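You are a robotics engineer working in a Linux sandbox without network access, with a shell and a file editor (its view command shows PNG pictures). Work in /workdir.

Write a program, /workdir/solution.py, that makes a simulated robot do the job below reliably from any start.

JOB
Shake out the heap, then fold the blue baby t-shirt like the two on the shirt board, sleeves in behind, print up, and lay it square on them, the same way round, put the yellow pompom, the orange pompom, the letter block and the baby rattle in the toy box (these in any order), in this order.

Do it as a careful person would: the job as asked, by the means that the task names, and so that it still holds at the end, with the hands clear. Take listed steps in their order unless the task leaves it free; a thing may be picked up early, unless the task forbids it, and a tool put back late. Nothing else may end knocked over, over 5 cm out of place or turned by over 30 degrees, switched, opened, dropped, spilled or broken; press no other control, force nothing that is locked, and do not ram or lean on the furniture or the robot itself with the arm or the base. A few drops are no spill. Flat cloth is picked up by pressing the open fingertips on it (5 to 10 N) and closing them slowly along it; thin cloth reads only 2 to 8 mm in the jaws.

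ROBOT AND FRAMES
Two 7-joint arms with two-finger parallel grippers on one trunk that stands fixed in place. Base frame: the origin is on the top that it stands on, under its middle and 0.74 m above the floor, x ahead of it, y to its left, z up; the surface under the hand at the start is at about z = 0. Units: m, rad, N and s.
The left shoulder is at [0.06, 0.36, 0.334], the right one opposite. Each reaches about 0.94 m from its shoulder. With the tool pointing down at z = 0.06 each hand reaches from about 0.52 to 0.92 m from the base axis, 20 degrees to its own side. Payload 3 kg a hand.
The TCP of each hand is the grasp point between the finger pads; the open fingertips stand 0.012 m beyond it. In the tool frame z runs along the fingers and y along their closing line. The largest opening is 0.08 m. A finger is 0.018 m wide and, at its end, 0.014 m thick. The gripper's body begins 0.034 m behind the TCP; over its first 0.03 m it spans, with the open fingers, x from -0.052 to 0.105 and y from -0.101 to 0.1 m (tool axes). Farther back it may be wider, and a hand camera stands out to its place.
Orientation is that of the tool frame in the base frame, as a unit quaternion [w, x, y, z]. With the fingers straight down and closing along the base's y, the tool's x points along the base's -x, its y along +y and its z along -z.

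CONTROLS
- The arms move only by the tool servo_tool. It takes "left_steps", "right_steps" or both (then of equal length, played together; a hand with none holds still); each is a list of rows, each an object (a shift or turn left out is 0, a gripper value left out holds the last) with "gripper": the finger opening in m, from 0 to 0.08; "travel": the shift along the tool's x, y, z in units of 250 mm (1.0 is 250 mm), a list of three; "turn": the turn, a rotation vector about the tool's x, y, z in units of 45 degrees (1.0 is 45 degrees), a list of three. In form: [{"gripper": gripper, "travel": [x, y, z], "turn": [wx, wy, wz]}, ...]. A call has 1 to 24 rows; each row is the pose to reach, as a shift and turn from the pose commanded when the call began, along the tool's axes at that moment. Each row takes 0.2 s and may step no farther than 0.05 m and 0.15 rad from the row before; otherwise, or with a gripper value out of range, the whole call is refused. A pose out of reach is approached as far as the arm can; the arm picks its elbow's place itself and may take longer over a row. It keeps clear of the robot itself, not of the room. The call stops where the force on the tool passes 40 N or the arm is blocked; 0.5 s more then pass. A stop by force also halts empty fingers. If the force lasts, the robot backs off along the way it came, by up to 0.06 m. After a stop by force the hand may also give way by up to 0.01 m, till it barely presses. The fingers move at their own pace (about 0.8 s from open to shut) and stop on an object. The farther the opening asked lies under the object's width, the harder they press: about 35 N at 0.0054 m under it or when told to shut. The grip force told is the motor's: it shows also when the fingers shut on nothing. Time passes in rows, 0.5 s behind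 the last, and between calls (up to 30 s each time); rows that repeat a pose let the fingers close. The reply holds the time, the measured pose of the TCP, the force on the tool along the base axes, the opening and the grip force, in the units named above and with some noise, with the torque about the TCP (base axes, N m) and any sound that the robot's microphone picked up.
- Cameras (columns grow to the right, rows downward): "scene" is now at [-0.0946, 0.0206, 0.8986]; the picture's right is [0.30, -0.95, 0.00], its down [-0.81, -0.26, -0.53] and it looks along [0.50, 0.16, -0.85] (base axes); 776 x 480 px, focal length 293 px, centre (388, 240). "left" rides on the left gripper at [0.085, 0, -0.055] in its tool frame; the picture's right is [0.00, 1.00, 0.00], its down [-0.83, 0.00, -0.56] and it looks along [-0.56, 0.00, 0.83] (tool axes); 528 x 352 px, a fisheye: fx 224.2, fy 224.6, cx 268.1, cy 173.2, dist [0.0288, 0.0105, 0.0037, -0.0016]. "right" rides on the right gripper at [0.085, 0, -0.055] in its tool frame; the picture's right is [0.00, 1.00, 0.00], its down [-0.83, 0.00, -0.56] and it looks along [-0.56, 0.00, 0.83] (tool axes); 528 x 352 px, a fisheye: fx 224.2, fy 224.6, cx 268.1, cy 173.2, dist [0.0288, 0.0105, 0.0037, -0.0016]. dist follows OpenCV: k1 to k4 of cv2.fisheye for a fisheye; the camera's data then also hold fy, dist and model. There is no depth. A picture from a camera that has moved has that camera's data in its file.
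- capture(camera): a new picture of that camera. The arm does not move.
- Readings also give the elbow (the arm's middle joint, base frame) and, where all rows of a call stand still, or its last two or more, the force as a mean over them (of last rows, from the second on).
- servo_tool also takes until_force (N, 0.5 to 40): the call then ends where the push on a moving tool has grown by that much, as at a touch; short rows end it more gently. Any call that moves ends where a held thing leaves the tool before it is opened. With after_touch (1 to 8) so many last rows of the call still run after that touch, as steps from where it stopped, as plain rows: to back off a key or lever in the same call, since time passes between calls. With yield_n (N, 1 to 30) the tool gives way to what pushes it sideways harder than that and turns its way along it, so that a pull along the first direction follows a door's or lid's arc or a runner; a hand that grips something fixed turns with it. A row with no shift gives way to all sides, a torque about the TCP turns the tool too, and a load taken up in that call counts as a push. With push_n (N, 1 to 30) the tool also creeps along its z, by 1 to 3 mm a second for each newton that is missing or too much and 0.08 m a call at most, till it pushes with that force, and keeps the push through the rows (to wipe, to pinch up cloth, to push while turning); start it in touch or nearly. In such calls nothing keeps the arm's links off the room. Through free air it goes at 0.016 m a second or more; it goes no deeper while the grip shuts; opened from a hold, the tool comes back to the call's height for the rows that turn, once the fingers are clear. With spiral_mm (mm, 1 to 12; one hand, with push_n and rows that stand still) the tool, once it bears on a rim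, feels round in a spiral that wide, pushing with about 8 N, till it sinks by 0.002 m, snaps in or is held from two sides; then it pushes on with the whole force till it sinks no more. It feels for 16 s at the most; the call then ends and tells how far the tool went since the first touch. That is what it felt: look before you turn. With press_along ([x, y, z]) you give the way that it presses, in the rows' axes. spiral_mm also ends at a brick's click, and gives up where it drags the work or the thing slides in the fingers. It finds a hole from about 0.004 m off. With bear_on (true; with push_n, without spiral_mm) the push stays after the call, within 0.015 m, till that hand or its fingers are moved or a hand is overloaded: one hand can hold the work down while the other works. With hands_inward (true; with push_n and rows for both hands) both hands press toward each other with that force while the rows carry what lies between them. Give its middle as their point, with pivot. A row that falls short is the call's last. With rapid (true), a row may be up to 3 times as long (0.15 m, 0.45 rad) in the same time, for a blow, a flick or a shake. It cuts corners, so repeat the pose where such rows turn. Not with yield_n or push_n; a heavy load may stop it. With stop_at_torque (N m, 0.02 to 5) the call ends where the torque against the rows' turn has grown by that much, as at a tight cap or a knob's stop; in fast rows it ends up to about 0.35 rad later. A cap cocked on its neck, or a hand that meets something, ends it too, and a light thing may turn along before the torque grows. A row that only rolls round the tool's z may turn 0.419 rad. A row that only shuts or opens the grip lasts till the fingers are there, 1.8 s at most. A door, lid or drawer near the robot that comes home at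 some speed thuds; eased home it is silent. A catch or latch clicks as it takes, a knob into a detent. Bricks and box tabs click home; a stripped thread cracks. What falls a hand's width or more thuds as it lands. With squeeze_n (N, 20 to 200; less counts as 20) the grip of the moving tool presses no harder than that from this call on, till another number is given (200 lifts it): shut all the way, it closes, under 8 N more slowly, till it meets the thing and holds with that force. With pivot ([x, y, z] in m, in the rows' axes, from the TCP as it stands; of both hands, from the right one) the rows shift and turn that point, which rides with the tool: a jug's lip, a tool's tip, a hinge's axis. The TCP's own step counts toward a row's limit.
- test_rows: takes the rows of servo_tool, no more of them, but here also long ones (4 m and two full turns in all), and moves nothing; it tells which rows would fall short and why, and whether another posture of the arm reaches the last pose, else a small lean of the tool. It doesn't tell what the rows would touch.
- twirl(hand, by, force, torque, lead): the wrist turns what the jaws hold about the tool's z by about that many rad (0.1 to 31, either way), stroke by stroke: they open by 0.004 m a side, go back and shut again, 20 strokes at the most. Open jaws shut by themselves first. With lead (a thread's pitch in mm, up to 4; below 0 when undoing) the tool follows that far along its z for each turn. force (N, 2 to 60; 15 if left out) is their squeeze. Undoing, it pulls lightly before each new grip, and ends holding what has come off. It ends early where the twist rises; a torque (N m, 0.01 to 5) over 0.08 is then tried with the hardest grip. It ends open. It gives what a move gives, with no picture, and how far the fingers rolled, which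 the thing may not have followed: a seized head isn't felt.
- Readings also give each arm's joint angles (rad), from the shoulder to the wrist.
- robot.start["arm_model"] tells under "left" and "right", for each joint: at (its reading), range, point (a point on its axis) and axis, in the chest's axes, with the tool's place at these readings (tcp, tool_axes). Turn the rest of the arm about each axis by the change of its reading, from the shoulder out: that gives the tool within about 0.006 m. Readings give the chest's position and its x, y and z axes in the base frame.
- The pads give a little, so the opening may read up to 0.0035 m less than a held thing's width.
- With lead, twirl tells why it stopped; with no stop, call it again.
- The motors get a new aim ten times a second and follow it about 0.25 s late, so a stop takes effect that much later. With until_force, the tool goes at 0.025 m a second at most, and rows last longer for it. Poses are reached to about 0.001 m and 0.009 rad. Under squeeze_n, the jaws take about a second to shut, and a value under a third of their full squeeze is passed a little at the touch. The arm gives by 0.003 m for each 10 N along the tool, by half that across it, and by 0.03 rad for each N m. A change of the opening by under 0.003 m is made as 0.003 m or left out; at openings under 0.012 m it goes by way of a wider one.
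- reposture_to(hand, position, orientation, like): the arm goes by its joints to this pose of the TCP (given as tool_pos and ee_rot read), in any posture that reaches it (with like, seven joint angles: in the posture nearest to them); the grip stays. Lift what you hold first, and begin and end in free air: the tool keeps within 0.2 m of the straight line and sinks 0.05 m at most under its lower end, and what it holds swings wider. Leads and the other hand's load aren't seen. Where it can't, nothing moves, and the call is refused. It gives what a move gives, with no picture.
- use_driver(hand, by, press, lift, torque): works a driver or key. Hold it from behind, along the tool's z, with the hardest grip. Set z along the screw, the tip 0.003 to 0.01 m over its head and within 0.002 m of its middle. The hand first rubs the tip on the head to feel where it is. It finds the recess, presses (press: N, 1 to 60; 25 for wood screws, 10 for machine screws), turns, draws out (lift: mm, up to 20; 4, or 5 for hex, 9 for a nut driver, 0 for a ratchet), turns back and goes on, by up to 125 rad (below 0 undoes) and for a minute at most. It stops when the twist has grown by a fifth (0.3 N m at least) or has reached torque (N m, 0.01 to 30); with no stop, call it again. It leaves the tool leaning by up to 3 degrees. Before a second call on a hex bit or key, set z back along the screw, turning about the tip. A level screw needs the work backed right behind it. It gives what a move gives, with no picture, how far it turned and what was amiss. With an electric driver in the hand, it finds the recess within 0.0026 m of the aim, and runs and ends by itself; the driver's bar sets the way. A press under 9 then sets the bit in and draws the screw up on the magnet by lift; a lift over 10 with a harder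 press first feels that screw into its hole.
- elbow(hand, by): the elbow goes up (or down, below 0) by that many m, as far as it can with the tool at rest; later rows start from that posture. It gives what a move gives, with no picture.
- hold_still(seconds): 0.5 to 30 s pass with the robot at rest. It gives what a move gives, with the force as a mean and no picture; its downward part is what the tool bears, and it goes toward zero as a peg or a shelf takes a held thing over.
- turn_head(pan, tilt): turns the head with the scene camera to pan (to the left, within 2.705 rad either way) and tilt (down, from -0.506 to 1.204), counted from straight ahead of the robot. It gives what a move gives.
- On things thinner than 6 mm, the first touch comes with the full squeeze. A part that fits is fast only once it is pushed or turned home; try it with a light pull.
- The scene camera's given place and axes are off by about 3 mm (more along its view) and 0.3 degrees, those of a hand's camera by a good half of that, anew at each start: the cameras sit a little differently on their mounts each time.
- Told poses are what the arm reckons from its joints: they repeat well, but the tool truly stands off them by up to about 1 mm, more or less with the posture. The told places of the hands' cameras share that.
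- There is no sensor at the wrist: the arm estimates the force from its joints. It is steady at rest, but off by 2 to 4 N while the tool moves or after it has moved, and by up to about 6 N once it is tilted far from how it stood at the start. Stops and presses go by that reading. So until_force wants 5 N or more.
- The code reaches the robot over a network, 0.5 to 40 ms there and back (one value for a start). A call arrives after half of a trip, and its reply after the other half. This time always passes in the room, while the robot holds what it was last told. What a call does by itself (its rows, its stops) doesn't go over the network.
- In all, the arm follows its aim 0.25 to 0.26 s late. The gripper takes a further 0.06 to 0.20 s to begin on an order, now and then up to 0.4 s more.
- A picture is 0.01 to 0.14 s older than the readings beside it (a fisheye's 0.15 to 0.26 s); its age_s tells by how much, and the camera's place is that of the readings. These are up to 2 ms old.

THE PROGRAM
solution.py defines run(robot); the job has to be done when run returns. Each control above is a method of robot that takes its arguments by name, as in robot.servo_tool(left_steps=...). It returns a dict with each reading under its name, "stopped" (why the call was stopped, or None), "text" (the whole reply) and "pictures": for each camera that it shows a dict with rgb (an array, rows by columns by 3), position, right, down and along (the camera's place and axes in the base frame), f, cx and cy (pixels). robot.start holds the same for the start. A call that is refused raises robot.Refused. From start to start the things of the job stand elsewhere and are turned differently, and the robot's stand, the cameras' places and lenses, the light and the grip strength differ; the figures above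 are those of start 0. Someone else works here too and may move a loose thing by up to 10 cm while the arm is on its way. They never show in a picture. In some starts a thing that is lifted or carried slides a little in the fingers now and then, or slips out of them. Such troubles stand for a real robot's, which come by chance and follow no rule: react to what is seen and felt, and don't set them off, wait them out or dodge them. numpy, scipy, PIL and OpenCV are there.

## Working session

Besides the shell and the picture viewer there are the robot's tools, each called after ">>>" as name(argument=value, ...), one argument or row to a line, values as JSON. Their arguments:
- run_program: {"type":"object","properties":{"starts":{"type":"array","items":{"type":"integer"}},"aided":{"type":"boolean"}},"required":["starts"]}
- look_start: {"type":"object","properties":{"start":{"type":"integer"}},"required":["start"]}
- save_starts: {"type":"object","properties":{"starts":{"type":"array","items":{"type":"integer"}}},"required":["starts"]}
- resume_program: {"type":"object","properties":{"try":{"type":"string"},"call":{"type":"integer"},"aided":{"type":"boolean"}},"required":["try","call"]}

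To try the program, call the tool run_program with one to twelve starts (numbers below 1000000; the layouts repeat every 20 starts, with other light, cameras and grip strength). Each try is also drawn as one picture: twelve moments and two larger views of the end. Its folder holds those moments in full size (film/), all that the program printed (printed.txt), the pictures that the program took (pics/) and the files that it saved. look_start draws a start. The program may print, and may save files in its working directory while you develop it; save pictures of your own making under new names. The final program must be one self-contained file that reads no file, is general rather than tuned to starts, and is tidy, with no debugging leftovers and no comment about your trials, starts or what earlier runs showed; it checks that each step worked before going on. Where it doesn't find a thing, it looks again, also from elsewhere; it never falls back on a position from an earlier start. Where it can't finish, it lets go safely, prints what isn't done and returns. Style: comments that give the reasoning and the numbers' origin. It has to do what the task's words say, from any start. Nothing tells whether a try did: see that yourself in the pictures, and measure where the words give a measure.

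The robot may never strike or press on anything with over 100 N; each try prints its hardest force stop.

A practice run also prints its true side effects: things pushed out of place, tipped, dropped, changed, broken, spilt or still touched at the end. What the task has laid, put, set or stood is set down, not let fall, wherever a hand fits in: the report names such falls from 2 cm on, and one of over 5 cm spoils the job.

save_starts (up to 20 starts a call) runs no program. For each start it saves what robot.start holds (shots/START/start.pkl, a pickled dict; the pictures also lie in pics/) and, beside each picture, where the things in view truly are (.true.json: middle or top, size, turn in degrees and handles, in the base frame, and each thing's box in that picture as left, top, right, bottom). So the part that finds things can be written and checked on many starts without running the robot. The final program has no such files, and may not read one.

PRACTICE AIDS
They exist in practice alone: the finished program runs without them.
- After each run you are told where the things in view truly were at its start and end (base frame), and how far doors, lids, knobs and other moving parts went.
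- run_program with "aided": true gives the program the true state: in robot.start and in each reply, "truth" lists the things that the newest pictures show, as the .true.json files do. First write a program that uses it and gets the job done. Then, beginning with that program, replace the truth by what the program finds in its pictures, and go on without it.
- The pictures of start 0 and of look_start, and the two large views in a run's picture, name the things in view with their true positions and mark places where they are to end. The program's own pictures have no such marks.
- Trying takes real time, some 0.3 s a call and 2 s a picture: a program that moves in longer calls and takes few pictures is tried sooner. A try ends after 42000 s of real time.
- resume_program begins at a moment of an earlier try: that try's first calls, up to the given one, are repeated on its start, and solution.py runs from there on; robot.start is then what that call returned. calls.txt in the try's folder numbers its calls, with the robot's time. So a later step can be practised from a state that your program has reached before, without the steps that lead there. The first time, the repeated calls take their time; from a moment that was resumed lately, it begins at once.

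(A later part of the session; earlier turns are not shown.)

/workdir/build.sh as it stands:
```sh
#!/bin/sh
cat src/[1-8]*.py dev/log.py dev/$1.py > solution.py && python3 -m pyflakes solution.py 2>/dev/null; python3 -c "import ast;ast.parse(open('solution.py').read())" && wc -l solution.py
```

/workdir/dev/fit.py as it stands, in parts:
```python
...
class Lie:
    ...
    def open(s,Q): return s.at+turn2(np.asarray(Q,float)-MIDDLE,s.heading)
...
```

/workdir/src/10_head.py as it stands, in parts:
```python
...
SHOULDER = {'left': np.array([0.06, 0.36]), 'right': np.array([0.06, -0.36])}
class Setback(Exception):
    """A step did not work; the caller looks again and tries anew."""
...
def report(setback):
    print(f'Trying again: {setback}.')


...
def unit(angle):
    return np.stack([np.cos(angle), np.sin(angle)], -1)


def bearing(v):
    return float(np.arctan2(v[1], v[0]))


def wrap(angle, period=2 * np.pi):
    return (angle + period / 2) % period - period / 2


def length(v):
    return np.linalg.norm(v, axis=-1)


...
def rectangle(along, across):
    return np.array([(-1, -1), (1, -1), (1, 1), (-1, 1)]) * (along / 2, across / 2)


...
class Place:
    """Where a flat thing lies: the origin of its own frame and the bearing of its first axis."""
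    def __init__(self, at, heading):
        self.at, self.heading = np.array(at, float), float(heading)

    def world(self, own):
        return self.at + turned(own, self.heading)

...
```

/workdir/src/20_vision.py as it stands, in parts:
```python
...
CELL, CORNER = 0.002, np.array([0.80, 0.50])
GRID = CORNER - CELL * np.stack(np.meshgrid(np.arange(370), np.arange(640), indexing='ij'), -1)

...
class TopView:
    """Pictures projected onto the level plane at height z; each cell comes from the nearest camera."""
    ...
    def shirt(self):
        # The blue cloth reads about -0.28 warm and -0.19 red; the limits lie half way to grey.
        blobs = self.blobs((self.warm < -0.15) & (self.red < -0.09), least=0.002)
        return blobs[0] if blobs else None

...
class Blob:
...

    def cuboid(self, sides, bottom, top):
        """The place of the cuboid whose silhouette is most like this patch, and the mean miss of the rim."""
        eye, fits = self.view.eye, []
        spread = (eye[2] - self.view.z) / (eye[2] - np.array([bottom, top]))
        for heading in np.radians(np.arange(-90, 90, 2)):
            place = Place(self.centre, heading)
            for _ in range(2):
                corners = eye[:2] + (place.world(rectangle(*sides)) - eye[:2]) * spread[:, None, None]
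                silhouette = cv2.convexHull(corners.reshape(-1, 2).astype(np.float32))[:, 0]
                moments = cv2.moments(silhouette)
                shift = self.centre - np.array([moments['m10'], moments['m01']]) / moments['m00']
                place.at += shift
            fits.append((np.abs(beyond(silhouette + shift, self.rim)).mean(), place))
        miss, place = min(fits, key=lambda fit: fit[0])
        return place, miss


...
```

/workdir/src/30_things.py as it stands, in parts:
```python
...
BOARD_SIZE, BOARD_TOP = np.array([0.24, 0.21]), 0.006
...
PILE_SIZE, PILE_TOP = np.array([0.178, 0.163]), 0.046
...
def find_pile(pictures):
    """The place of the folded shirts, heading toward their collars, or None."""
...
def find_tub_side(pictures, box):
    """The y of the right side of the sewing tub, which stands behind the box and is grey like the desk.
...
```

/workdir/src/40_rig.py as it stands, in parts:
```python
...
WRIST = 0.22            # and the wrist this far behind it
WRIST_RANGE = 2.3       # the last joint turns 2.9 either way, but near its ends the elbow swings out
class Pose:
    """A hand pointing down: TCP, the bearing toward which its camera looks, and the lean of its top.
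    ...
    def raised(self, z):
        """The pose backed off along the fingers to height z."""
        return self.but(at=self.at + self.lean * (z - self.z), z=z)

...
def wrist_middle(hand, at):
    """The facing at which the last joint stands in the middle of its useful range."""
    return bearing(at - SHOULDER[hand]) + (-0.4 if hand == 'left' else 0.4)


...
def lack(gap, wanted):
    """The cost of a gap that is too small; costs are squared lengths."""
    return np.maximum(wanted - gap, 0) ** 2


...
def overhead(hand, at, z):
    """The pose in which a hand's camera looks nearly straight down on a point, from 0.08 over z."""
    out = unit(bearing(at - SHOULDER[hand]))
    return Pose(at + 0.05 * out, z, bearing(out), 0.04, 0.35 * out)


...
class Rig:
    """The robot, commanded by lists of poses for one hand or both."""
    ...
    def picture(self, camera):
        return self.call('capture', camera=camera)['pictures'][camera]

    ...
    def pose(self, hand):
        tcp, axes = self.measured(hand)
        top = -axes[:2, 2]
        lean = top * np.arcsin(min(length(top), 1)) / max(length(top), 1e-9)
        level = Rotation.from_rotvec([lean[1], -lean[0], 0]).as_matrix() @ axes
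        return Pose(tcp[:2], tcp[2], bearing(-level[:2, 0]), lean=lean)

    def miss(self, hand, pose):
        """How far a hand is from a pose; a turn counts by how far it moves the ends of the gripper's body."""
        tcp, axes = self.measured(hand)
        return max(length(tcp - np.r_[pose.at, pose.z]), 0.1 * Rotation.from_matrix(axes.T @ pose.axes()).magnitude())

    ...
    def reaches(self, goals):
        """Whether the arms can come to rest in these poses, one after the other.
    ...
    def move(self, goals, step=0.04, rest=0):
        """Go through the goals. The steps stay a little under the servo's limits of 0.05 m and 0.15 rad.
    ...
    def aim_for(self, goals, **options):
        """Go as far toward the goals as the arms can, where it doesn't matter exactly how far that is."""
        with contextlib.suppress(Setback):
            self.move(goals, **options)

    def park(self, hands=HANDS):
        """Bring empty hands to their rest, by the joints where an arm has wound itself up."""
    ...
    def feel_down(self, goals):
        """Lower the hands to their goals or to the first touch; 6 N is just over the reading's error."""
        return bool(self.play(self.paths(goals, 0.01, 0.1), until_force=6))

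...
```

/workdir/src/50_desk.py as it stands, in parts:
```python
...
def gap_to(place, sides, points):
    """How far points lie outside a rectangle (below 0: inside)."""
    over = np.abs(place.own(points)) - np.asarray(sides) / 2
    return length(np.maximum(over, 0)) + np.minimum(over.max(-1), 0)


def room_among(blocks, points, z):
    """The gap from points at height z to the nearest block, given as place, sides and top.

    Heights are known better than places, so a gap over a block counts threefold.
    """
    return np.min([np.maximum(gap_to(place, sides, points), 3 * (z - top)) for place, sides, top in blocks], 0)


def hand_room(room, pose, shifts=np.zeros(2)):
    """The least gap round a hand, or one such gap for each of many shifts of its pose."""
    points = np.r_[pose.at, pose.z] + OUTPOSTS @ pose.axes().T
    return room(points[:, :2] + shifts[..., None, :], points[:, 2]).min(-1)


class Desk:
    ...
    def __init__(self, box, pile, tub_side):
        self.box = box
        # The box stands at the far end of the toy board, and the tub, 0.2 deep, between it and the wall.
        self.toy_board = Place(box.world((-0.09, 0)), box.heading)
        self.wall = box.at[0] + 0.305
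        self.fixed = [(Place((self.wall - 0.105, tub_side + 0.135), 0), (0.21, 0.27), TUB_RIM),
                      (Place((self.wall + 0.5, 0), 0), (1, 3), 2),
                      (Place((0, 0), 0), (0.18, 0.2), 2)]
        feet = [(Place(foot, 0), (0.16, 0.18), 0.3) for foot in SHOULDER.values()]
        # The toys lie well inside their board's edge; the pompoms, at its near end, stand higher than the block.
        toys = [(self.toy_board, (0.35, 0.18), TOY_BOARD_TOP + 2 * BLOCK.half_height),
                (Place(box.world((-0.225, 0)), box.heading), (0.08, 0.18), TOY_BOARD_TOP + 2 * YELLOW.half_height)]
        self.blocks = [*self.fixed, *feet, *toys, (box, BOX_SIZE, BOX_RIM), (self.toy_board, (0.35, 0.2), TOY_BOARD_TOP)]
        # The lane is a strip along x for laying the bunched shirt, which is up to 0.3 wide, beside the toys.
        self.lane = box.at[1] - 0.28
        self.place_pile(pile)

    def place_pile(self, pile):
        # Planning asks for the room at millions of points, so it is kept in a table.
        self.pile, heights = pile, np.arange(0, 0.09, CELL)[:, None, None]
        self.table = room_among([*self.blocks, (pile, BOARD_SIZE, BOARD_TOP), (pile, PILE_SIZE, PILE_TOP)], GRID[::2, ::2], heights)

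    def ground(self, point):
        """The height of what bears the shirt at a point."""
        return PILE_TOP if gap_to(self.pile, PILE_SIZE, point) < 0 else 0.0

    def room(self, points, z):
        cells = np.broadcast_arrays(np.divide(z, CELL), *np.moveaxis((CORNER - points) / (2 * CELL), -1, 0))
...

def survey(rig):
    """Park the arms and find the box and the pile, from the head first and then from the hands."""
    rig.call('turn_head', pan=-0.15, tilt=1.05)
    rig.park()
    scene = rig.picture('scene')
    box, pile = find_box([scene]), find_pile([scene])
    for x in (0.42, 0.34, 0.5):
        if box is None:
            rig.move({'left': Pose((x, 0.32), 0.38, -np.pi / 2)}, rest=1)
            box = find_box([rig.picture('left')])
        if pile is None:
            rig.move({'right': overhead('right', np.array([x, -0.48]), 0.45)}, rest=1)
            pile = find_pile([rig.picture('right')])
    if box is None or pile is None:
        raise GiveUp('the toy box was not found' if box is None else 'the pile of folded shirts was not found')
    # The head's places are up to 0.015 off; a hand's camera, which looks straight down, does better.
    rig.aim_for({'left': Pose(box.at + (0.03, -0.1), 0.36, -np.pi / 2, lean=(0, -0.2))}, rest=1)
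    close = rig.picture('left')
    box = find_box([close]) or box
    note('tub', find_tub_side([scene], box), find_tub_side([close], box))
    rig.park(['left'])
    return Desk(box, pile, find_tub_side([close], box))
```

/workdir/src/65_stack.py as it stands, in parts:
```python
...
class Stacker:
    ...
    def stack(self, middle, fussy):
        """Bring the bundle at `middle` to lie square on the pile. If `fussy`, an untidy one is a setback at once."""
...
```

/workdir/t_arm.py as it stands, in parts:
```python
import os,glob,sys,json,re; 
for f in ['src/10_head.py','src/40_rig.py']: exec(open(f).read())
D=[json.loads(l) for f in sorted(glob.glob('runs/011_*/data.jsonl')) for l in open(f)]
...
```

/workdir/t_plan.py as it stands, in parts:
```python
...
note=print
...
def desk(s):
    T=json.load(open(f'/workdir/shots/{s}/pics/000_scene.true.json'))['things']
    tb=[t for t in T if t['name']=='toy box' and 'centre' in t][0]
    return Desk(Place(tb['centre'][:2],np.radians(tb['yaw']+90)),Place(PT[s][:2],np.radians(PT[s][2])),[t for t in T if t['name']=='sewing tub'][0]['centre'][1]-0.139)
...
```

View /workdir/pics/a.png

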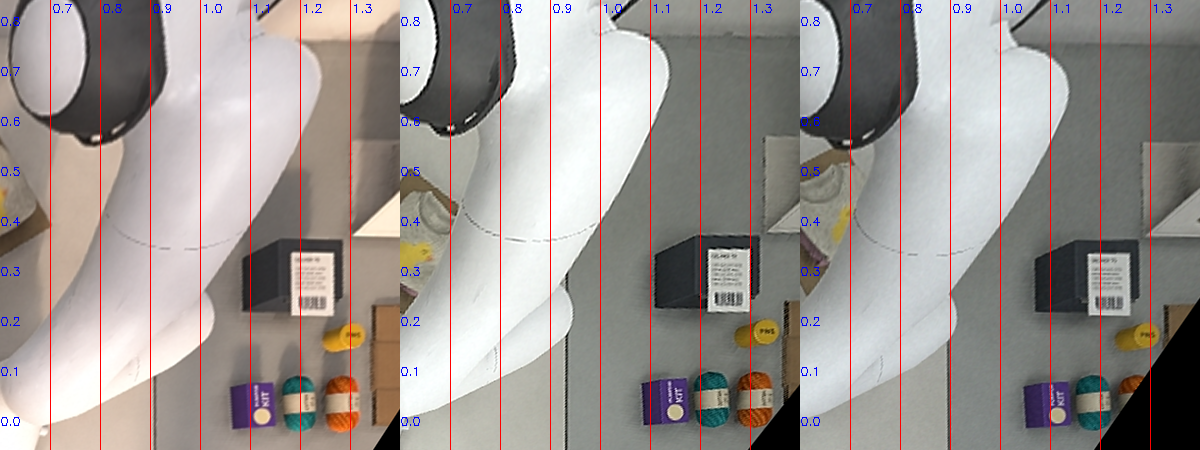

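```bash
cd /workdir; cp -r src bak/src_033
python3 - <<'E'
import re
def sub(f,a,b,n=1):
    s=open(f).read(); assert s.count(a)>=1,(f,a); open(f,'w').write(s.replace(a,b) if n==0 else s.replace(a,b,n))
sub('src/10_head.py',"    return float(np.arctan2(v[1], v[0]))","    return np.arctan2(v[..., 1], v[..., 0])")
sub('src/10_head.py',"self.at, self.heading = np.array(at, float), float(heading)","self.at, self.heading = np.array(at, float), heading")
sub('src/20_vision.py',"np.arange(370), np.arange(640)","np.arange(370), np.arange(690)")
s=open('src/50_desk.py').read()
a=s.index("    def place_pile(self, pile):"); b=s.index("def survey(rig):")
s=s[:a]+'''    def place_pile(self, pile):
        self.pile = pile
        self.room = room_table([*self.blocks, (pile, BOARD_SIZE, BOARD_TOP), (pile, PILE_SIZE, PILE_TOP)])

    def ground(self, point):
        """The height of what bears the shirt at a point."""
        return PILE_TOP if gap_to(self.pile, PILE_SIZE, point) < 0 else 0.0


'''+s[b:]
s=s.replace('''def hand_room(room''','''def room_table(blocks):
    """room_among as a function that looks its answers up, since planning asks at millions of points."""
    table = room_among(blocks, GRID[::2, ::2], np.arange(0, 0.09, CELL)[:, None, None])

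    def room(points, z):
        cells = np.broadcast_arrays(np.divide(z, CELL), *np.moveaxis((CORNER - points) / (2 * CELL), -1, 0))
        return table[tuple(np.clip(np.round(c).astype(int), 0, n - 1) for c, n in zip(cells, table.shape))]
    return room


def hand_room(room''')
s=s.replace("        self.wall = box.at[0] + 0.305\n","        self.wall, self.right_end = box.at[0] + 0.305, box.at[1] - 0.89\n")
s=s.replace("    note('tub', find_tub_side([scene], box), find_tub_side([close], box))\n","")
open('src/50_desk.py','w').write(s)
E
cat > src/52_board.py <<'E'


# ---------------------------------------------------------------- sliding the shirt board

# A push is given by the edge that is pushed (its bearing in the board's axes), the bend of the board's way in rad/m
# and its length. It goes square to that edge, so the fingertips need no friction.
PUSHES = np.array([(edge, bend, run) for edge in np.arange(4) * np.pi / 2 for bend in np.arange(-10, 10.1, 0.5)
                   for run in np.arange(0.015, 0.31, 0.007) if abs(bend * run) < 2.4])
# The hand leans away so that its camera clears the pile, also with the blue shirt on it. At this height the
# fingertips then pass 0.001 over the desk, and they meet the board when the TCP is 0.009 from its edge.
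PUSH_LEAN, PUSH_HEIGHT, PUSH_GAP = 0.4, 0.0155, 0.009


def pushed(place, pushes, part):
    """The board's place after a part of each push; at -1, the place from which the push leads to `place`."""
    edge, bend, run = pushes.T
    turn = part * run * bend
    chord = part * run * np.sinc(turn / (2 * np.pi))
    return Place(place.at - chord[..., None] * unit(place.heading + edge + turn / 2), place.heading + turn)


def pushing_point(place, pushes, gap=PUSH_GAP):
    """The TCP's point at the board's edge, heading outward.

    The board's friction acts 0.087 from its middle, so a line of force 0.087 ** 2 * bend beside the middle gives
    that bend. The board stays flush with both fingertips while that line passes between them.
    """
    edge, bend, _ = pushes.T
    depth, width = (np.abs(unit(edge + turn)) @ BOARD_SIZE / 2 for turn in (0, np.pi / 2))
    aside = np.clip(0.087 ** 2 * bend, 0.052 - width, width - 0.052)
    return Place(Place(place.at, place.heading + edge).world(np.stack([depth + gap, aside], -1)), place.heading + edge)


def coordinates(place):
    """Places as points in which a turn counts by how far it moves the board's sides."""
    return np.concatenate([place.at, 0.1 * unit(place.heading)], -1)


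class Board:
    """The shirt board is slid aside to make room for the flat shirt, fetched for the left hand, and put back.

    The right hand pushes it by an edge with both fingertips, so that the pile isn't touched.
    """

    def __init__(self, rig, desk):
        self.rig, self.desk, self.home = rig, desk, None

    def find(self):
        for shift in (0, 0.08, -0.06):
            known = self.desk.pile
            self.rig.aim_for({'right': overhead('right', known.at + (shift, 0), 0.3 + abs(shift))}, rest=1)
            pile = find_pile([self.rig.picture('right')])
            if pile:
                # A print that lies astray on the board may suggest the wrong end for the collars.
                self.desk.place_pile(Place(pile.at, known.heading + wrap(pile.heading - known.heading, np.pi)))
                note('board', pile.at, np.degrees(self.desk.pile.heading).round(1))
                return self.desk.pile
        raise Setback('the pile of folded shirts was not found')

    def effort(self, room, start, pushes, part):
        """The cost of pushes: a little for each, and the gaps that the board, the fingers and the arm lack on the way."""
        worst = 0
        for done in np.linspace(0, part, 4):
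            place = pushed(start, pushes, done)
            hand = pushing_point(place, pushes, 0.025)
            wrist = hand.world((WRIST * PUSH_LEAN, 0))
            corners = np.array([place.world(corner) for corner in rectangle(*BOARD_SIZE)])
            fingers = np.array([hand.world((0.01, side)) for side in (-0.055, 0.055)])
            worst = np.maximum(worst, 4 * lack(room(np.vstack([corners, fingers]), 0).min(0), 0.02)
                               + lack(corners[..., 1].min(0), self.desk.right_end - 0.01)
                               + 4 * lack(self.desk.wall - wrist[..., 0], 0.11)
                               + 2 * lack(length(wrist - SHOULDER['right']), 0.32)
                               + 0.1 * lack(-abs(wrap(hand.heading - wrist_middle('right', hand.at))), 0.1 - WRIST_RANGE))
        return worst + 0.01 ** 2 + 0.0002 * pushes[:, 2]

    def prospects(self, room, goal):
        """A tree of the places from which two pushes at most lead to the goal, with the cost as one more coordinate."""
        last, cost = pushed(goal, PUSHES, -1), self.effort(room, goal, PUSHES, -1)
        good = np.flatnonzero(cost < 0.016 ** 2)[::9, None]
        middle = Place(last.at[good], last.heading[good])
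        levels = [(goal, 0), (last, cost),
                  (pushed(middle, PUSHES[::13], -1), cost[good] + self.effort(room, middle, PUSHES[::13], -1))]
        return cKDTree(np.vstack([np.column_stack([coordinates(place).reshape(-1, 4), np.sqrt(np.ravel(cost))])
                                  for place, cost in levels]))

    def pushes_toward(self, room, prospects):
        after = coordinates(pushed(self.desk.pile, PUSHES, 1))
        rest = prospects.query(np.column_stack([after, np.zeros(len(after))]), eps=0.1)[0]
        return PUSHES[np.argsort(self.effort(room, self.desk.pile, PUSHES, 1) + rest ** 2)]

    def pusher(self, push, part, gap=PUSH_GAP):
        hand = pushing_point(pushed(self.desk.pile, push, part), push, gap)
        return Pose(hand.at, PUSH_HEIGHT, hand.heading, 0.08, PUSH_LEAN * unit(hand.heading))

    def push(self, choices):
        for push in choices[:300:12]:
            first, last = self.pusher(push, 0, gap=0.025), self.pusher(push, 1, gap=0.02)
            way = [self.pusher(push, part) for part in np.linspace(0, 1, 2 + int(push[2] * max(50, 9 * abs(push[1]))))]
            if self.rig.reaches({'right': [first.raised(0.15), first, *way]}):
                break
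        else:
            raise Setback('the shirt board is out of reach')
        note('push', push, 'to', pushed(self.desk.pile, push, 1).at, np.degrees(pushed(self.desk.pile, push, 1).heading).round(1))
        self.rig.move({'right': [first.raised(0.15), first.raised(0.035)]})
        self.rig.feel_down({'right': first})
        if self.rig.pose('right').z > first.z + 0.003:
            raise Setback('the fingers did not get down beside the shirt board')
        self.home = self.home or self.desk.pile
        self.desk.place_pile(pushed(self.desk.pile, push, 1))
        self.rig.move({'right': [*way, last, last.raised(0.15)]})

    def slide(self, goal, slack, shirt=None):
        """Bring the board to a place, keeping clear of a blob of cloth on the desk."""
        note('slide to', goal.at, np.degrees(goal.heading).round())
        room = room_table(self.desk.blocks + ([shirt.block()] if shirt else []))
        prospects = self.prospects(room, goal)
        for pushes in range(10):
            # The longer it takes, the sooner it is good enough.
            if length(coordinates(self.find()) - coordinates(goal)) < slack * max(1, pushes / 5):
                return
            try:
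                self.push(self.pushes_toward(room, prospects))
            except Setback as setback:
                report(setback)
                self.rig.park(['right'])
        raise Setback('the shirt board does not go where it is pushed')

    def aside(self):
        """Its place near the desk's end, square to it."""
        return Place((0.44, self.desk.right_end + 0.115), np.pi * np.round(self.desk.pile.heading / np.pi))

    def put_back(self):
        if self.home:
            self.slide(self.home, 0.016)
E
python3 - <<'E'
def sub(f,a,b):
    s=open(f).read(); assert s.count(a)==1,(f,a); open(f,'w').write(s.replace(a,b))
sub('/workdir/src/20_vision.py','''    def cuboid(self''','''    def block(self):
        """The least rectangle round it, as place, sides and a height that cloth stays under."""
        middle, sides, degrees = cv2.minAreaRect(self.polygon.astype(np.float32))
        return Place(middle, np.radians(degrees)), np.array(sides), 0.05

    def cuboid(self''')
E
cat > dev/t_push.py <<'E'
exec(open('/workdir/t_plan.py').read().split("if __name__")[0])
np.set_printoptions(precision=2,suppress=True)
rng=np.random.default_rng(0)
for s in map(int,sys.argv[1:]):
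  for H in (0,np.pi):
    d=desk(s); home=d.pile; B=Board(None,d); out=f'{s:2d}'; t=time.time()
    by=d.box.at[1]-0.34; heap=(Place((0.45,d.box.at[1]-0.22),0),(0.2,0.2),0.05); bundle=(Place((0.42,by),0),(0.18,0.17),0.05)
    for goal,slack,bl in ((B.aside(),0.035,[heap]),(Place((0.41,min(by-0.225,-0.36)),H),0.025,[bundle]),(home,0.016,[])):
        n=0; L=0; room=room_table(d.blocks+bl); pr=B.prospects(room,goal); worst=0
        far=lambda:length(coordinates(d.pile)-coordinates(goal))
        while far()>slack*max(1,n/5) and n<10:
            p=B.pushes_toward(room,pr)[0]; worst=max(worst,B.effort(room,d.pile,p[None],1)[0]-1e-4-2e-4*p[2])
            q=pushed(d.pile,p,1); d.pile=Place(q.at+rng.normal(0,0.005,2),q.heading+rng.normal(0,0.04)); n+=1; L+=p[2]
        out+=f' | {n} {L:.2f} miss {far():.3f} lack {np.sqrt(abs(worst)):.3f}'
    print(out,round(time.time()-t,1),pr.n,flush=True)
E
python3 dev/t_push.py 0 1 2 3 5 7 8 9 10 11 16 18 19
```

```text
 0 | 1 0.06 miss 0.010 lack 0.000 | 2 0.22 miss 0.007 lack 0.000 | 5 0.43 miss 0.008 lack 0.000 1.9 78448
 0 | 1 0.06 miss 0.016 lack 0.000 | 8 0.61 miss 0.010 lack 0.019 | 7 0.59 miss 0.006 lack 0.028 2.2 78448
 1 | 2 0.15 miss 0.004 lack 0.000 | 2 0.20 miss 0.005 lack 0.000 | 3 0.37 miss 0.009 lack 0.000 1.4 114535
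 1 | 2 0.16 miss 0.009 lack 0.000 | 4 0.40 miss 0.015 lack 0.000 | 5 0.63 miss 0.006 lack 0.009 1.9 114535
 2 | 2 0.29 miss 0.012 lack 0.000 | 2 0.16 miss 0.011 lack 0.000 | 3 0.16 miss 0.010 lack 0.000 1.8 125518
 2 | 2 0.29 miss 0.006 lack 0.005 | 8 0.79 miss 0.010 lack 0.017 | 4 0.57 miss 0.012 lack 0.015 2.6 125518
 3 | 3 0.18 miss 0.017 lack 0.000 | 2 0.22 miss 0.011 lack 0.000 | 2 0.40 miss 0.007 lack 0.000 1.5 76356
 3 | 3 0.20 miss 0.007 lack 0.000 | 9 0.68 miss 0.010 lack 0.030 | 4 0.54 miss 0.005 lack 0.010 2.2 76356
 5 | 2 0.18 miss 0.009 lack 0.000 | 2 0.21 miss 0.010 lack 0.000 | 3 0.18 miss 0.008 lack 0.000 1.4 92569
 5 | 2 0.17 miss 0.015 lack 0.000 | 7 1.02 miss 0.020 lack 0.009 | 6 0.72 miss 0.008 lack 0.034 2.9 92569
 7 | 2 0.33 miss 0.011 lack 0.000 | 2 0.22 miss 0.004 lack 0.000 | 3 0.54 miss 0.008 lack 0.006 2.0 33470
 7 | 2 0.33 miss 0.007 lack 0.000 | 3 0.39 miss 0.007 lack 0.002 | 4 0.45 miss 0.006 lack 0.049 2.1 33470
 8 | 2 0.23 miss 0.008 lack 0.000 | 2 0.17 miss 0.008 lack 0.000 | 2 0.42 miss 0.011 lack 0.000 1.8 106690
 8 | 2 0.22 miss 0.002 lack 0.000 | 6 0.53 miss 0.013 lack 0.005 | 4 0.62 miss 0.014 lack 0.006 2.9 106690
 9 | 2 0.07 miss 0.011 lack 0.000 | 2 0.20 miss 0.012 lack 0.000 | 2 0.21 miss 0.007 lack 0.000 1.8 69557
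 9 | 2 0.07 miss 0.009 lack 0.000 | 10 0.67 miss 0.338 lack 0.002 | 4 0.68 miss 0.002 lack 0.009 2.5 69557
10 | 2 0.35 miss 0.007 lack 0.000 | 2 0.16 miss 0.012 lack 0.000 | 2 0.05 miss 0.006 lack 0.000 2.1 122903
10 | 2 0.35 miss 0.009 lack 0.000 | 4 0.47 miss 0.011 lack 0.010 | 4 0.43 miss 0.010 lack 0.010 2.9 122903
11 | 2 0.12 miss 0.009 lack 0.005 | 2 0.20 miss 0.008 lack 0.000 | 4 0.21 miss 0.009 lack 0.002 2.2 95707
11 | 2 0.13 miss 0.006 lack 0.005 | 2 0.33 miss 0.004 lack 0.000 | 3 0.48 miss 0.012 lack 0.008 2.1 95707
16 | 10 0.47 miss 0.382 lack 0.004 | 3 0.43 miss 0.007 lack 0.101 | 2 0.11 miss 0.010 lack 0.000 3.2 148530
16 | 5 0.59 miss 0.006 lack 0.010 | 6 0.47 miss 0.012 lack 0.023 | 4 0.54 miss 0.006 lack 0.006 3.6 148530
18 | 3 0.44 miss 0.007 lack 0.000 | 2 0.21 miss 0.005 lack 0.000 | 2 0.10 miss 0.012 lack 0.000 1.9 141731
18 | 3 0.44 miss 0.028 lack 0.002 | 10 0.65 miss 0.337 lack 0.012 | 4 0.70 miss 0.008 lack 0.047 3.7 141731
19 | 2 0.14 miss 0.011 lack 0.000 | 2 0.20 miss 0.020 lack 0.000 | 3 0.35 miss 0.004 lack 0.000 2.0 84724
19 | 2 0.14 miss 0.012 lack 0.003 | 3 0.41 miss 0.020 lack 0.009 | 4 0.68 miss 0.011 lack 0.000 2.1 84724
```

```bash
cd /workdir; python3 - <<'E'
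s=open('src/52_board.py').read()
a=s.index("    def prospects("); b=s.index("    def pusher(")
s=s[:a]+'''    def prospects(self, room, goal):
        """A tree of the places from which pushes lead to the goal, with their cost as one more coordinate.

        It grows backward from the goal, push by push, and keeps the cheapest place in each cell of 0.025.
        """
        fresh, cheapest, nodes = np.array([(*goal.at, goal.heading, 0)]), {}, [np.r_[coordinates(goal), 0]]
        for pushes in [PUSHES] + 5 * [PUSHES[::23]]:
            ends = Place(fresh[:, None, :2], fresh[:, None, 2])
            starts, cost = pushed(ends, pushes, -1), fresh[:, None, 3] + self.effort(room, ends, pushes, -1)
            found = np.dstack([starts.at, starts.heading % (2 * np.pi), cost])[cost < 0.04 ** 2]
            found = found[found[:, 3].argsort()]
            cells, firsts = np.unique(np.round(found[:, :3] / (0.025, 0.025, 0.25)) @ (1, 100, 10000), return_index=True)
            fresh = found[firsts[found[firsts, 3] < [cheapest.get(cell, 1) - 0.005 ** 2 for cell in cells]]]
            cheapest.update({cell: min(cost, cheapest.get(cell, 1)) for cell, cost in zip(cells, found[firsts, 3])})
            kept = found if pushes is PUSHES else fresh
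            nodes.append(np.column_stack([coordinates(Place(kept[:, :2], kept[:, 2])), np.sqrt(kept[:, 3] / MISS_WEIGHT)]))
        return cKDTree(np.vstack(nodes))

    def pushes_toward(self, room, prospects):
        after = coordinates(pushed(self.desk.pile, PUSHES, 1))
        rest = prospects.query(np.column_stack([after, np.zeros(len(after))]))[0]
        return PUSHES[np.argsort(self.effort(room, self.desk.pile, PUSHES, 1) + MISS_WEIGHT * rest ** 2)]

'''+s[b:]
s=s.replace("PUSH_LEAN, PUSH_HEIGHT, PUSH_GAP = 0.4, 0.0155, 0.009\n","PUSH_LEAN, PUSH_HEIGHT, PUSH_GAP = 0.4, 0.0155, 0.009\nMISS_WEIGHT = 2\n")
open('src/52_board.py','w').write(s)
E
/usr/bin/time -v python3 dev/t_push.py 0 2 3 5 7 9 11 16 18 2>&1 | egrep '\||Maximum res|Error|line'
```

```text
bash: line 206: /usr/bin/time: No such file or directory
```

```bash
cd /workdir; echo "import resource; print(resource.getrusage(0).ru_maxrss/1e3,'MB')" >> dev/t_push.py; timeout 550 python3 dev/t_push.py 0 2 3 5 7 9 11 16 18
```

```text
 0 | 2 0.07 miss 0.006 lack 0.000 | 3 0.22 miss 0.019 lack 0.000 | 3 0.37 miss 0.009 lack 0.000 32.9 14611
 0 | 2 0.07 miss 0.003 lack 0.000 | 4 0.57 miss 0.009 lack 0.006 | 6 0.69 miss 0.004 lack 0.000 30.5 14611
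 2 | 3 0.27 miss 0.027 lack 0.000 | 3 0.20 miss 0.008 lack 0.000 | 3 0.11 miss 0.011 lack 0.000 20.7 12298
 2 | 3 0.29 miss 0.009 lack 0.000 | 5 0.47 miss 0.018 lack 0.012 | 6 0.59 miss 0.012 lack 0.002 23.2 12298
 3 | 3 0.19 miss 0.010 lack 0.000 | 3 0.30 miss 0.007 lack 0.000 | 2 0.31 miss 0.004 lack 0.001 29.1 13659
 3 | 3 0.19 miss 0.014 lack 0.000 | 4 0.36 miss 0.006 lack 0.002 | 6 0.53 miss 0.011 lack 0.006 26.7 13659
 5 | 2 0.16 miss 0.013 lack 0.000 | 2 0.22 miss 0.006 lack 0.000 | 2 0.20 miss 0.007 lack 0.000 24.4 14647
 5 | 2 0.18 miss 0.006 lack 0.000 | 4 0.35 miss 0.008 lack 0.010 | 6 0.80 miss 0.007 lack 0.009 25.3 14647
 7 | 2 0.34 miss 0.007 lack 0.000 | 2 0.22 miss 0.009 lack 0.000 | 4 0.57 miss 0.008 lack 0.007 32.3 15265
 7 | 3 0.33 miss 0.009 lack 0.000 | 4 0.37 miss 0.007 lack 0.009 | 8 0.82 miss 0.008 lack 0.006 29.0 15265
 9 | 2 0.06 miss 0.006 lack 0.000 | 2 0.25 miss 0.003 lack 0.000 | 3 0.37 miss 0.006 lack 0.000 35.6 16727
 9 | 2 0.06 miss 0.009 lack 0.000 | 4 0.37 miss 0.013 lack 0.000 | 4 0.54 miss 0.009 lack 0.011 32.1 16727
11 | 2 0.12 miss 0.004 lack 0.005 | 2 0.20 miss 0.007 lack 0.000 | 3 0.18 miss 0.015 lack 0.000 37.2 18672
11 | 2 0.12 miss 0.006 lack 0.005 | 2 0.34 miss 0.004 lack 0.000 | 5 0.83 miss 0.013 lack 0.004 37.4 18672
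16 | 3 0.62 miss 0.012 lack 0.002 | 2 0.23 miss 0.003 lack 0.000 | 2 0.14 miss 0.005 lack 0.000 24.7 15164
16 | 4 0.76 miss 0.024 lack 0.008 | 5 0.40 miss 0.011 lack 0.002 | 4 0.47 miss 0.013 lack 0.000 26.6 15164
18 | 3 0.42 miss 0.010 lack 0.003 | 2 0.20 miss 0.008 lack 0.000 | 2 0.10 miss 0.007 lack 0.000 26.8 17621
18 | 6 0.84 miss 0.008 lack 0.011 | 5 0.41 miss 0.011 lack 0.000 | 5 0.46 miss 0.004 lack 0.000 22.1 17621
1124.928 MB
```

```bash
cd /workdir; python3 - <<'E'
s=open('src/52_board.py').read()
a=s.index("    def prospects("); b=s.index("    def pusher(")
s=s[:a]+'''    def origins(self, room, ends, pushes, most):
        """From where the pushes lead to the ends, cheapest first; both are rows of x, y, heading and cost."""
        found = []
        for part in np.array_split(ends, 1 + len(ends) // 300):
            end = Place(part[:, None, :2], part[:, None, 2])
            start, cost = pushed(end, pushes, -1), part[:, None, 3] + self.effort(room, end, pushes, -1)
            found.append(np.dstack([start.at, start.heading % (2 * np.pi), cost])[cost < most])
        found = np.vstack(found)
        return found[found[:, 3].argsort()]

    def pushes_toward(self, room, goal):
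        """The first pushes of the best plans, best first.

        The places that lead to the goal are searched backward, push by push, with one place to a cell of 0.025.
        A first push counts as leading to such a place at the cost of the miss.
        """
        after = np.column_stack([coordinates(pushed(self.desk.pile, PUSHES, 1)), np.zeros(len(PUSHES))])
        first, rest = self.effort(room, self.desk.pile, PUSHES, 1), np.inf
        found = fresh = np.array([(*goal.at, goal.heading, 0)])
        visited = np.zeros(0)
        for pushes in [PUSHES] + 5 * [PUSHES[::23]]:
            # The cost enters the neighbour search as one more coordinate.
            nodes = np.column_stack([coordinates(Place(found[:, :2], found[:, 2])), np.sqrt(found[:, 3] / 2)])
            rest = np.minimum(rest, 2 * cKDTree(nodes).query(after)[0] ** 2)
            found = self.origins(room, fresh, pushes, min((first + rest).min() - PUSH_COST, 0.04 ** 2))
            cells, firsts = np.unique(np.round(found[:, :3] / (0.025, 0.025, 0.25)) @ (1, 100, 10000), return_index=True)
            fresh, visited = found[firsts[~np.isin(cells, visited)]], np.union1d(visited, cells)
            if not len(found):
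                break
        return PUSHES[np.argsort(first + rest)]

'''+s[b:]
s=s.replace("MISS_WEIGHT = 2\n","PUSH_COST = 0.01 ** 2   # one more push is worth it to end 0.007 nearer to the goal\n")
s=s.replace("return worst + 0.01 ** 2 + 0.0002","return worst + PUSH_COST + 0.0002")
s=s.replace("        prospects = self.prospects(room, goal)\n","").replace("self.pushes_toward(room, prospects)","self.pushes_toward(room, goal)")
s=s.replace("Place((0.44, self.desk.right_end + 0.115),","Place((np.clip(self.desk.pile.at[0], 0.4, 0.46), self.desk.right_end + 0.115),")
open('src/52_board.py','w').write(s)
s=open('dev/t_push.py').read()
s=s.replace("pr=B.prospects(room,goal); ","").replace("B.pushes_toward(room,pr)","B.pushes_toward(room,goal)").replace("pr.n,","")
open('dev/t_push.py','w').write(s)
E
timeout 550 python3 dev/t_push.py 0 2 3 5 7 9 11 16 18
```

```text
 0 | 1 0.06 miss 0.003 lack 0.000 | 2 0.22 miss 0.006 lack 0.000 | 4 0.31 miss 0.004 lack 0.000 1.4
 0 | 1 0.06 miss 0.009 lack 0.000 | 4 0.36 miss 0.004 lack 0.000 | 4 0.85 miss 0.012 lack 0.004 8.5
 2 | 1 0.18 miss 0.010 lack 0.000 | 1 0.15 miss 0.010 lack 0.000 | 2 0.25 miss 0.006 lack 0.000 0.8
 2 | 1 0.18 miss 0.011 lack 0.000 | 7 0.43 miss 0.009 lack 0.000 | 4 0.72 miss 0.007 lack 0.000 8.9
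 3 | 2 0.23 miss 0.011 lack 0.000 | 2 0.22 miss 0.009 lack 0.000 | 3 0.43 miss 0.007 lack 0.005 1.0
 3 | 2 0.23 miss 0.008 lack 0.000 | 5 0.38 miss 0.011 lack 0.004 | 7 0.76 miss 0.003 lack 0.000 11.4
 5 | 1 0.11 miss 0.014 lack 0.000 | 1 0.20 miss 0.012 lack 0.000 | 2 0.23 miss 0.009 lack 0.000 0.6
 5 | 1 0.11 miss 0.007 lack 0.000 | 4 0.44 miss 0.008 lack 0.003 | 5 0.75 miss 0.009 lack 0.000 9.0
 7 | 3 0.35 miss 0.007 lack 0.000 | 2 0.20 miss 0.010 lack 0.000 | 4 0.60 miss 0.012 lack 0.003 1.4
 7 | 2 0.36 miss 0.016 lack 0.000 | 4 0.35 miss 0.008 lack 0.000 | 6 0.57 miss 0.002 lack 0.009 9.4
 9 | 2 0.07 miss 0.007 lack 0.000 | 4 0.24 miss 0.010 lack 0.000 | 3 0.27 miss 0.004 lack 0.000 1.7
 9 | 2 0.07 miss 0.012 lack 0.009 | 5 0.36 miss 0.006 lack 0.002 | 4 0.63 miss 0.009 lack 0.002 6.6
11 | 2 0.19 miss 0.006 lack 0.000 | 2 0.22 miss 0.003 lack 0.000 | 4 0.27 miss 0.003 lack 0.000 1.9
11 | 2 0.19 miss 0.014 lack 0.000 | 5 0.45 miss 0.006 lack 0.001 | 4 0.48 miss 0.012 lack 0.001 4.6
16 | 2 0.44 miss 0.010 lack 0.008 | 2 0.22 miss 0.006 lack 0.000 | 2 0.13 miss 0.007 lack 0.000 1.0
16 | 3 0.46 miss 0.013 lack 0.002 | 4 0.34 miss 0.009 lack 0.000 | 4 0.47 miss 0.013 lack 0.000 8.8
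18 | 2 0.39 miss 0.006 lack 0.000 | 2 0.22 miss 0.009 lack 0.000 | 2 0.12 miss 0.005 lack 0.000 0.9
18 | 2 0.39 miss 0.005 lack 0.000 | 5 0.35 miss 0.009 lack 0.001 | 5 0.40 miss 0.007 lack 0.000 9.1
676.3 MB
```

```bash
cd /workdir; python3 - <<'E'
def sub(f,a,b):
    s=open(f).read(); assert s.count(a)==1,(f,a); open(f,'w').write(s.replace(a,b))
sub('src/50_desk.py',"    return np.min([np.maximum(gap_to(place, sides, points), 3 * (z - top)) for place, sides, top in blocks], 0)",
"    return functools.reduce(np.minimum, (np.maximum(gap_to(place, sides, points), 3 * (z - top)) for place, sides, top in blocks))")
sub('src/52_board.py',"room_table(self.desk.blocks + ([shirt.block()] if shirt else []))","room_table([*self.desk.blocks, *cloth])")
sub('src/52_board.py',"def slide(self, goal, slack, shirt=None):","def slide(self, goal, slack, *cloth):")
sub('src/52_board.py',"keeping clear of a blob of cloth on the desk.","keeping clear of the block of any cloth on the desk.")
sub('src/52_board.py',"for pushes in range(10):","for pushes in range(12):")
sub('src/52_board.py',"max(1, pushes / 5)","max(1, pushes / 6)")
E
python3 dev/t_push.py 3
cat > dev/x.py <<'E'
import traceback
def run(robot):
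  g=Rig(robot)
  try:
    d=survey(g); note('box',d.box.at,round(d.box.heading,3),'pile',d.pile.at,np.degrees(d.pile.heading))
    B=Board(g,d); heap=TopView([g.picture('scene')],0.01).shirt().block()
    by=d.box.at[1]-0.34
    B.slide(B.aside(),0.035,heap); B.slide(Place((0.41,min(by-0.225,-0.36)),np.pi),0.025,heap,(Place((0.42,by),0),(0.18,0.17),0.05)); B.put_back()
  except Exception as e: note('FAILED',traceback.format_exc()[-600:])
  g.park(); g.picture('scene')
E
./build.sh x
```

```text
 3 | 2 0.23 miss 0.006 lack 0.000 | 3 0.22 miss 0.019 lack 0.000 | 2 0.43 miss 0.003 lack 0.000 1.5
 3 | 3 0.23 miss 0.005 lack 0.000 | 4 0.34 miss 0.009 lack 0.000 | 6 0.77 miss 0.004 lack 0.008 15.3
249.616 MB
1888 solution.py
```

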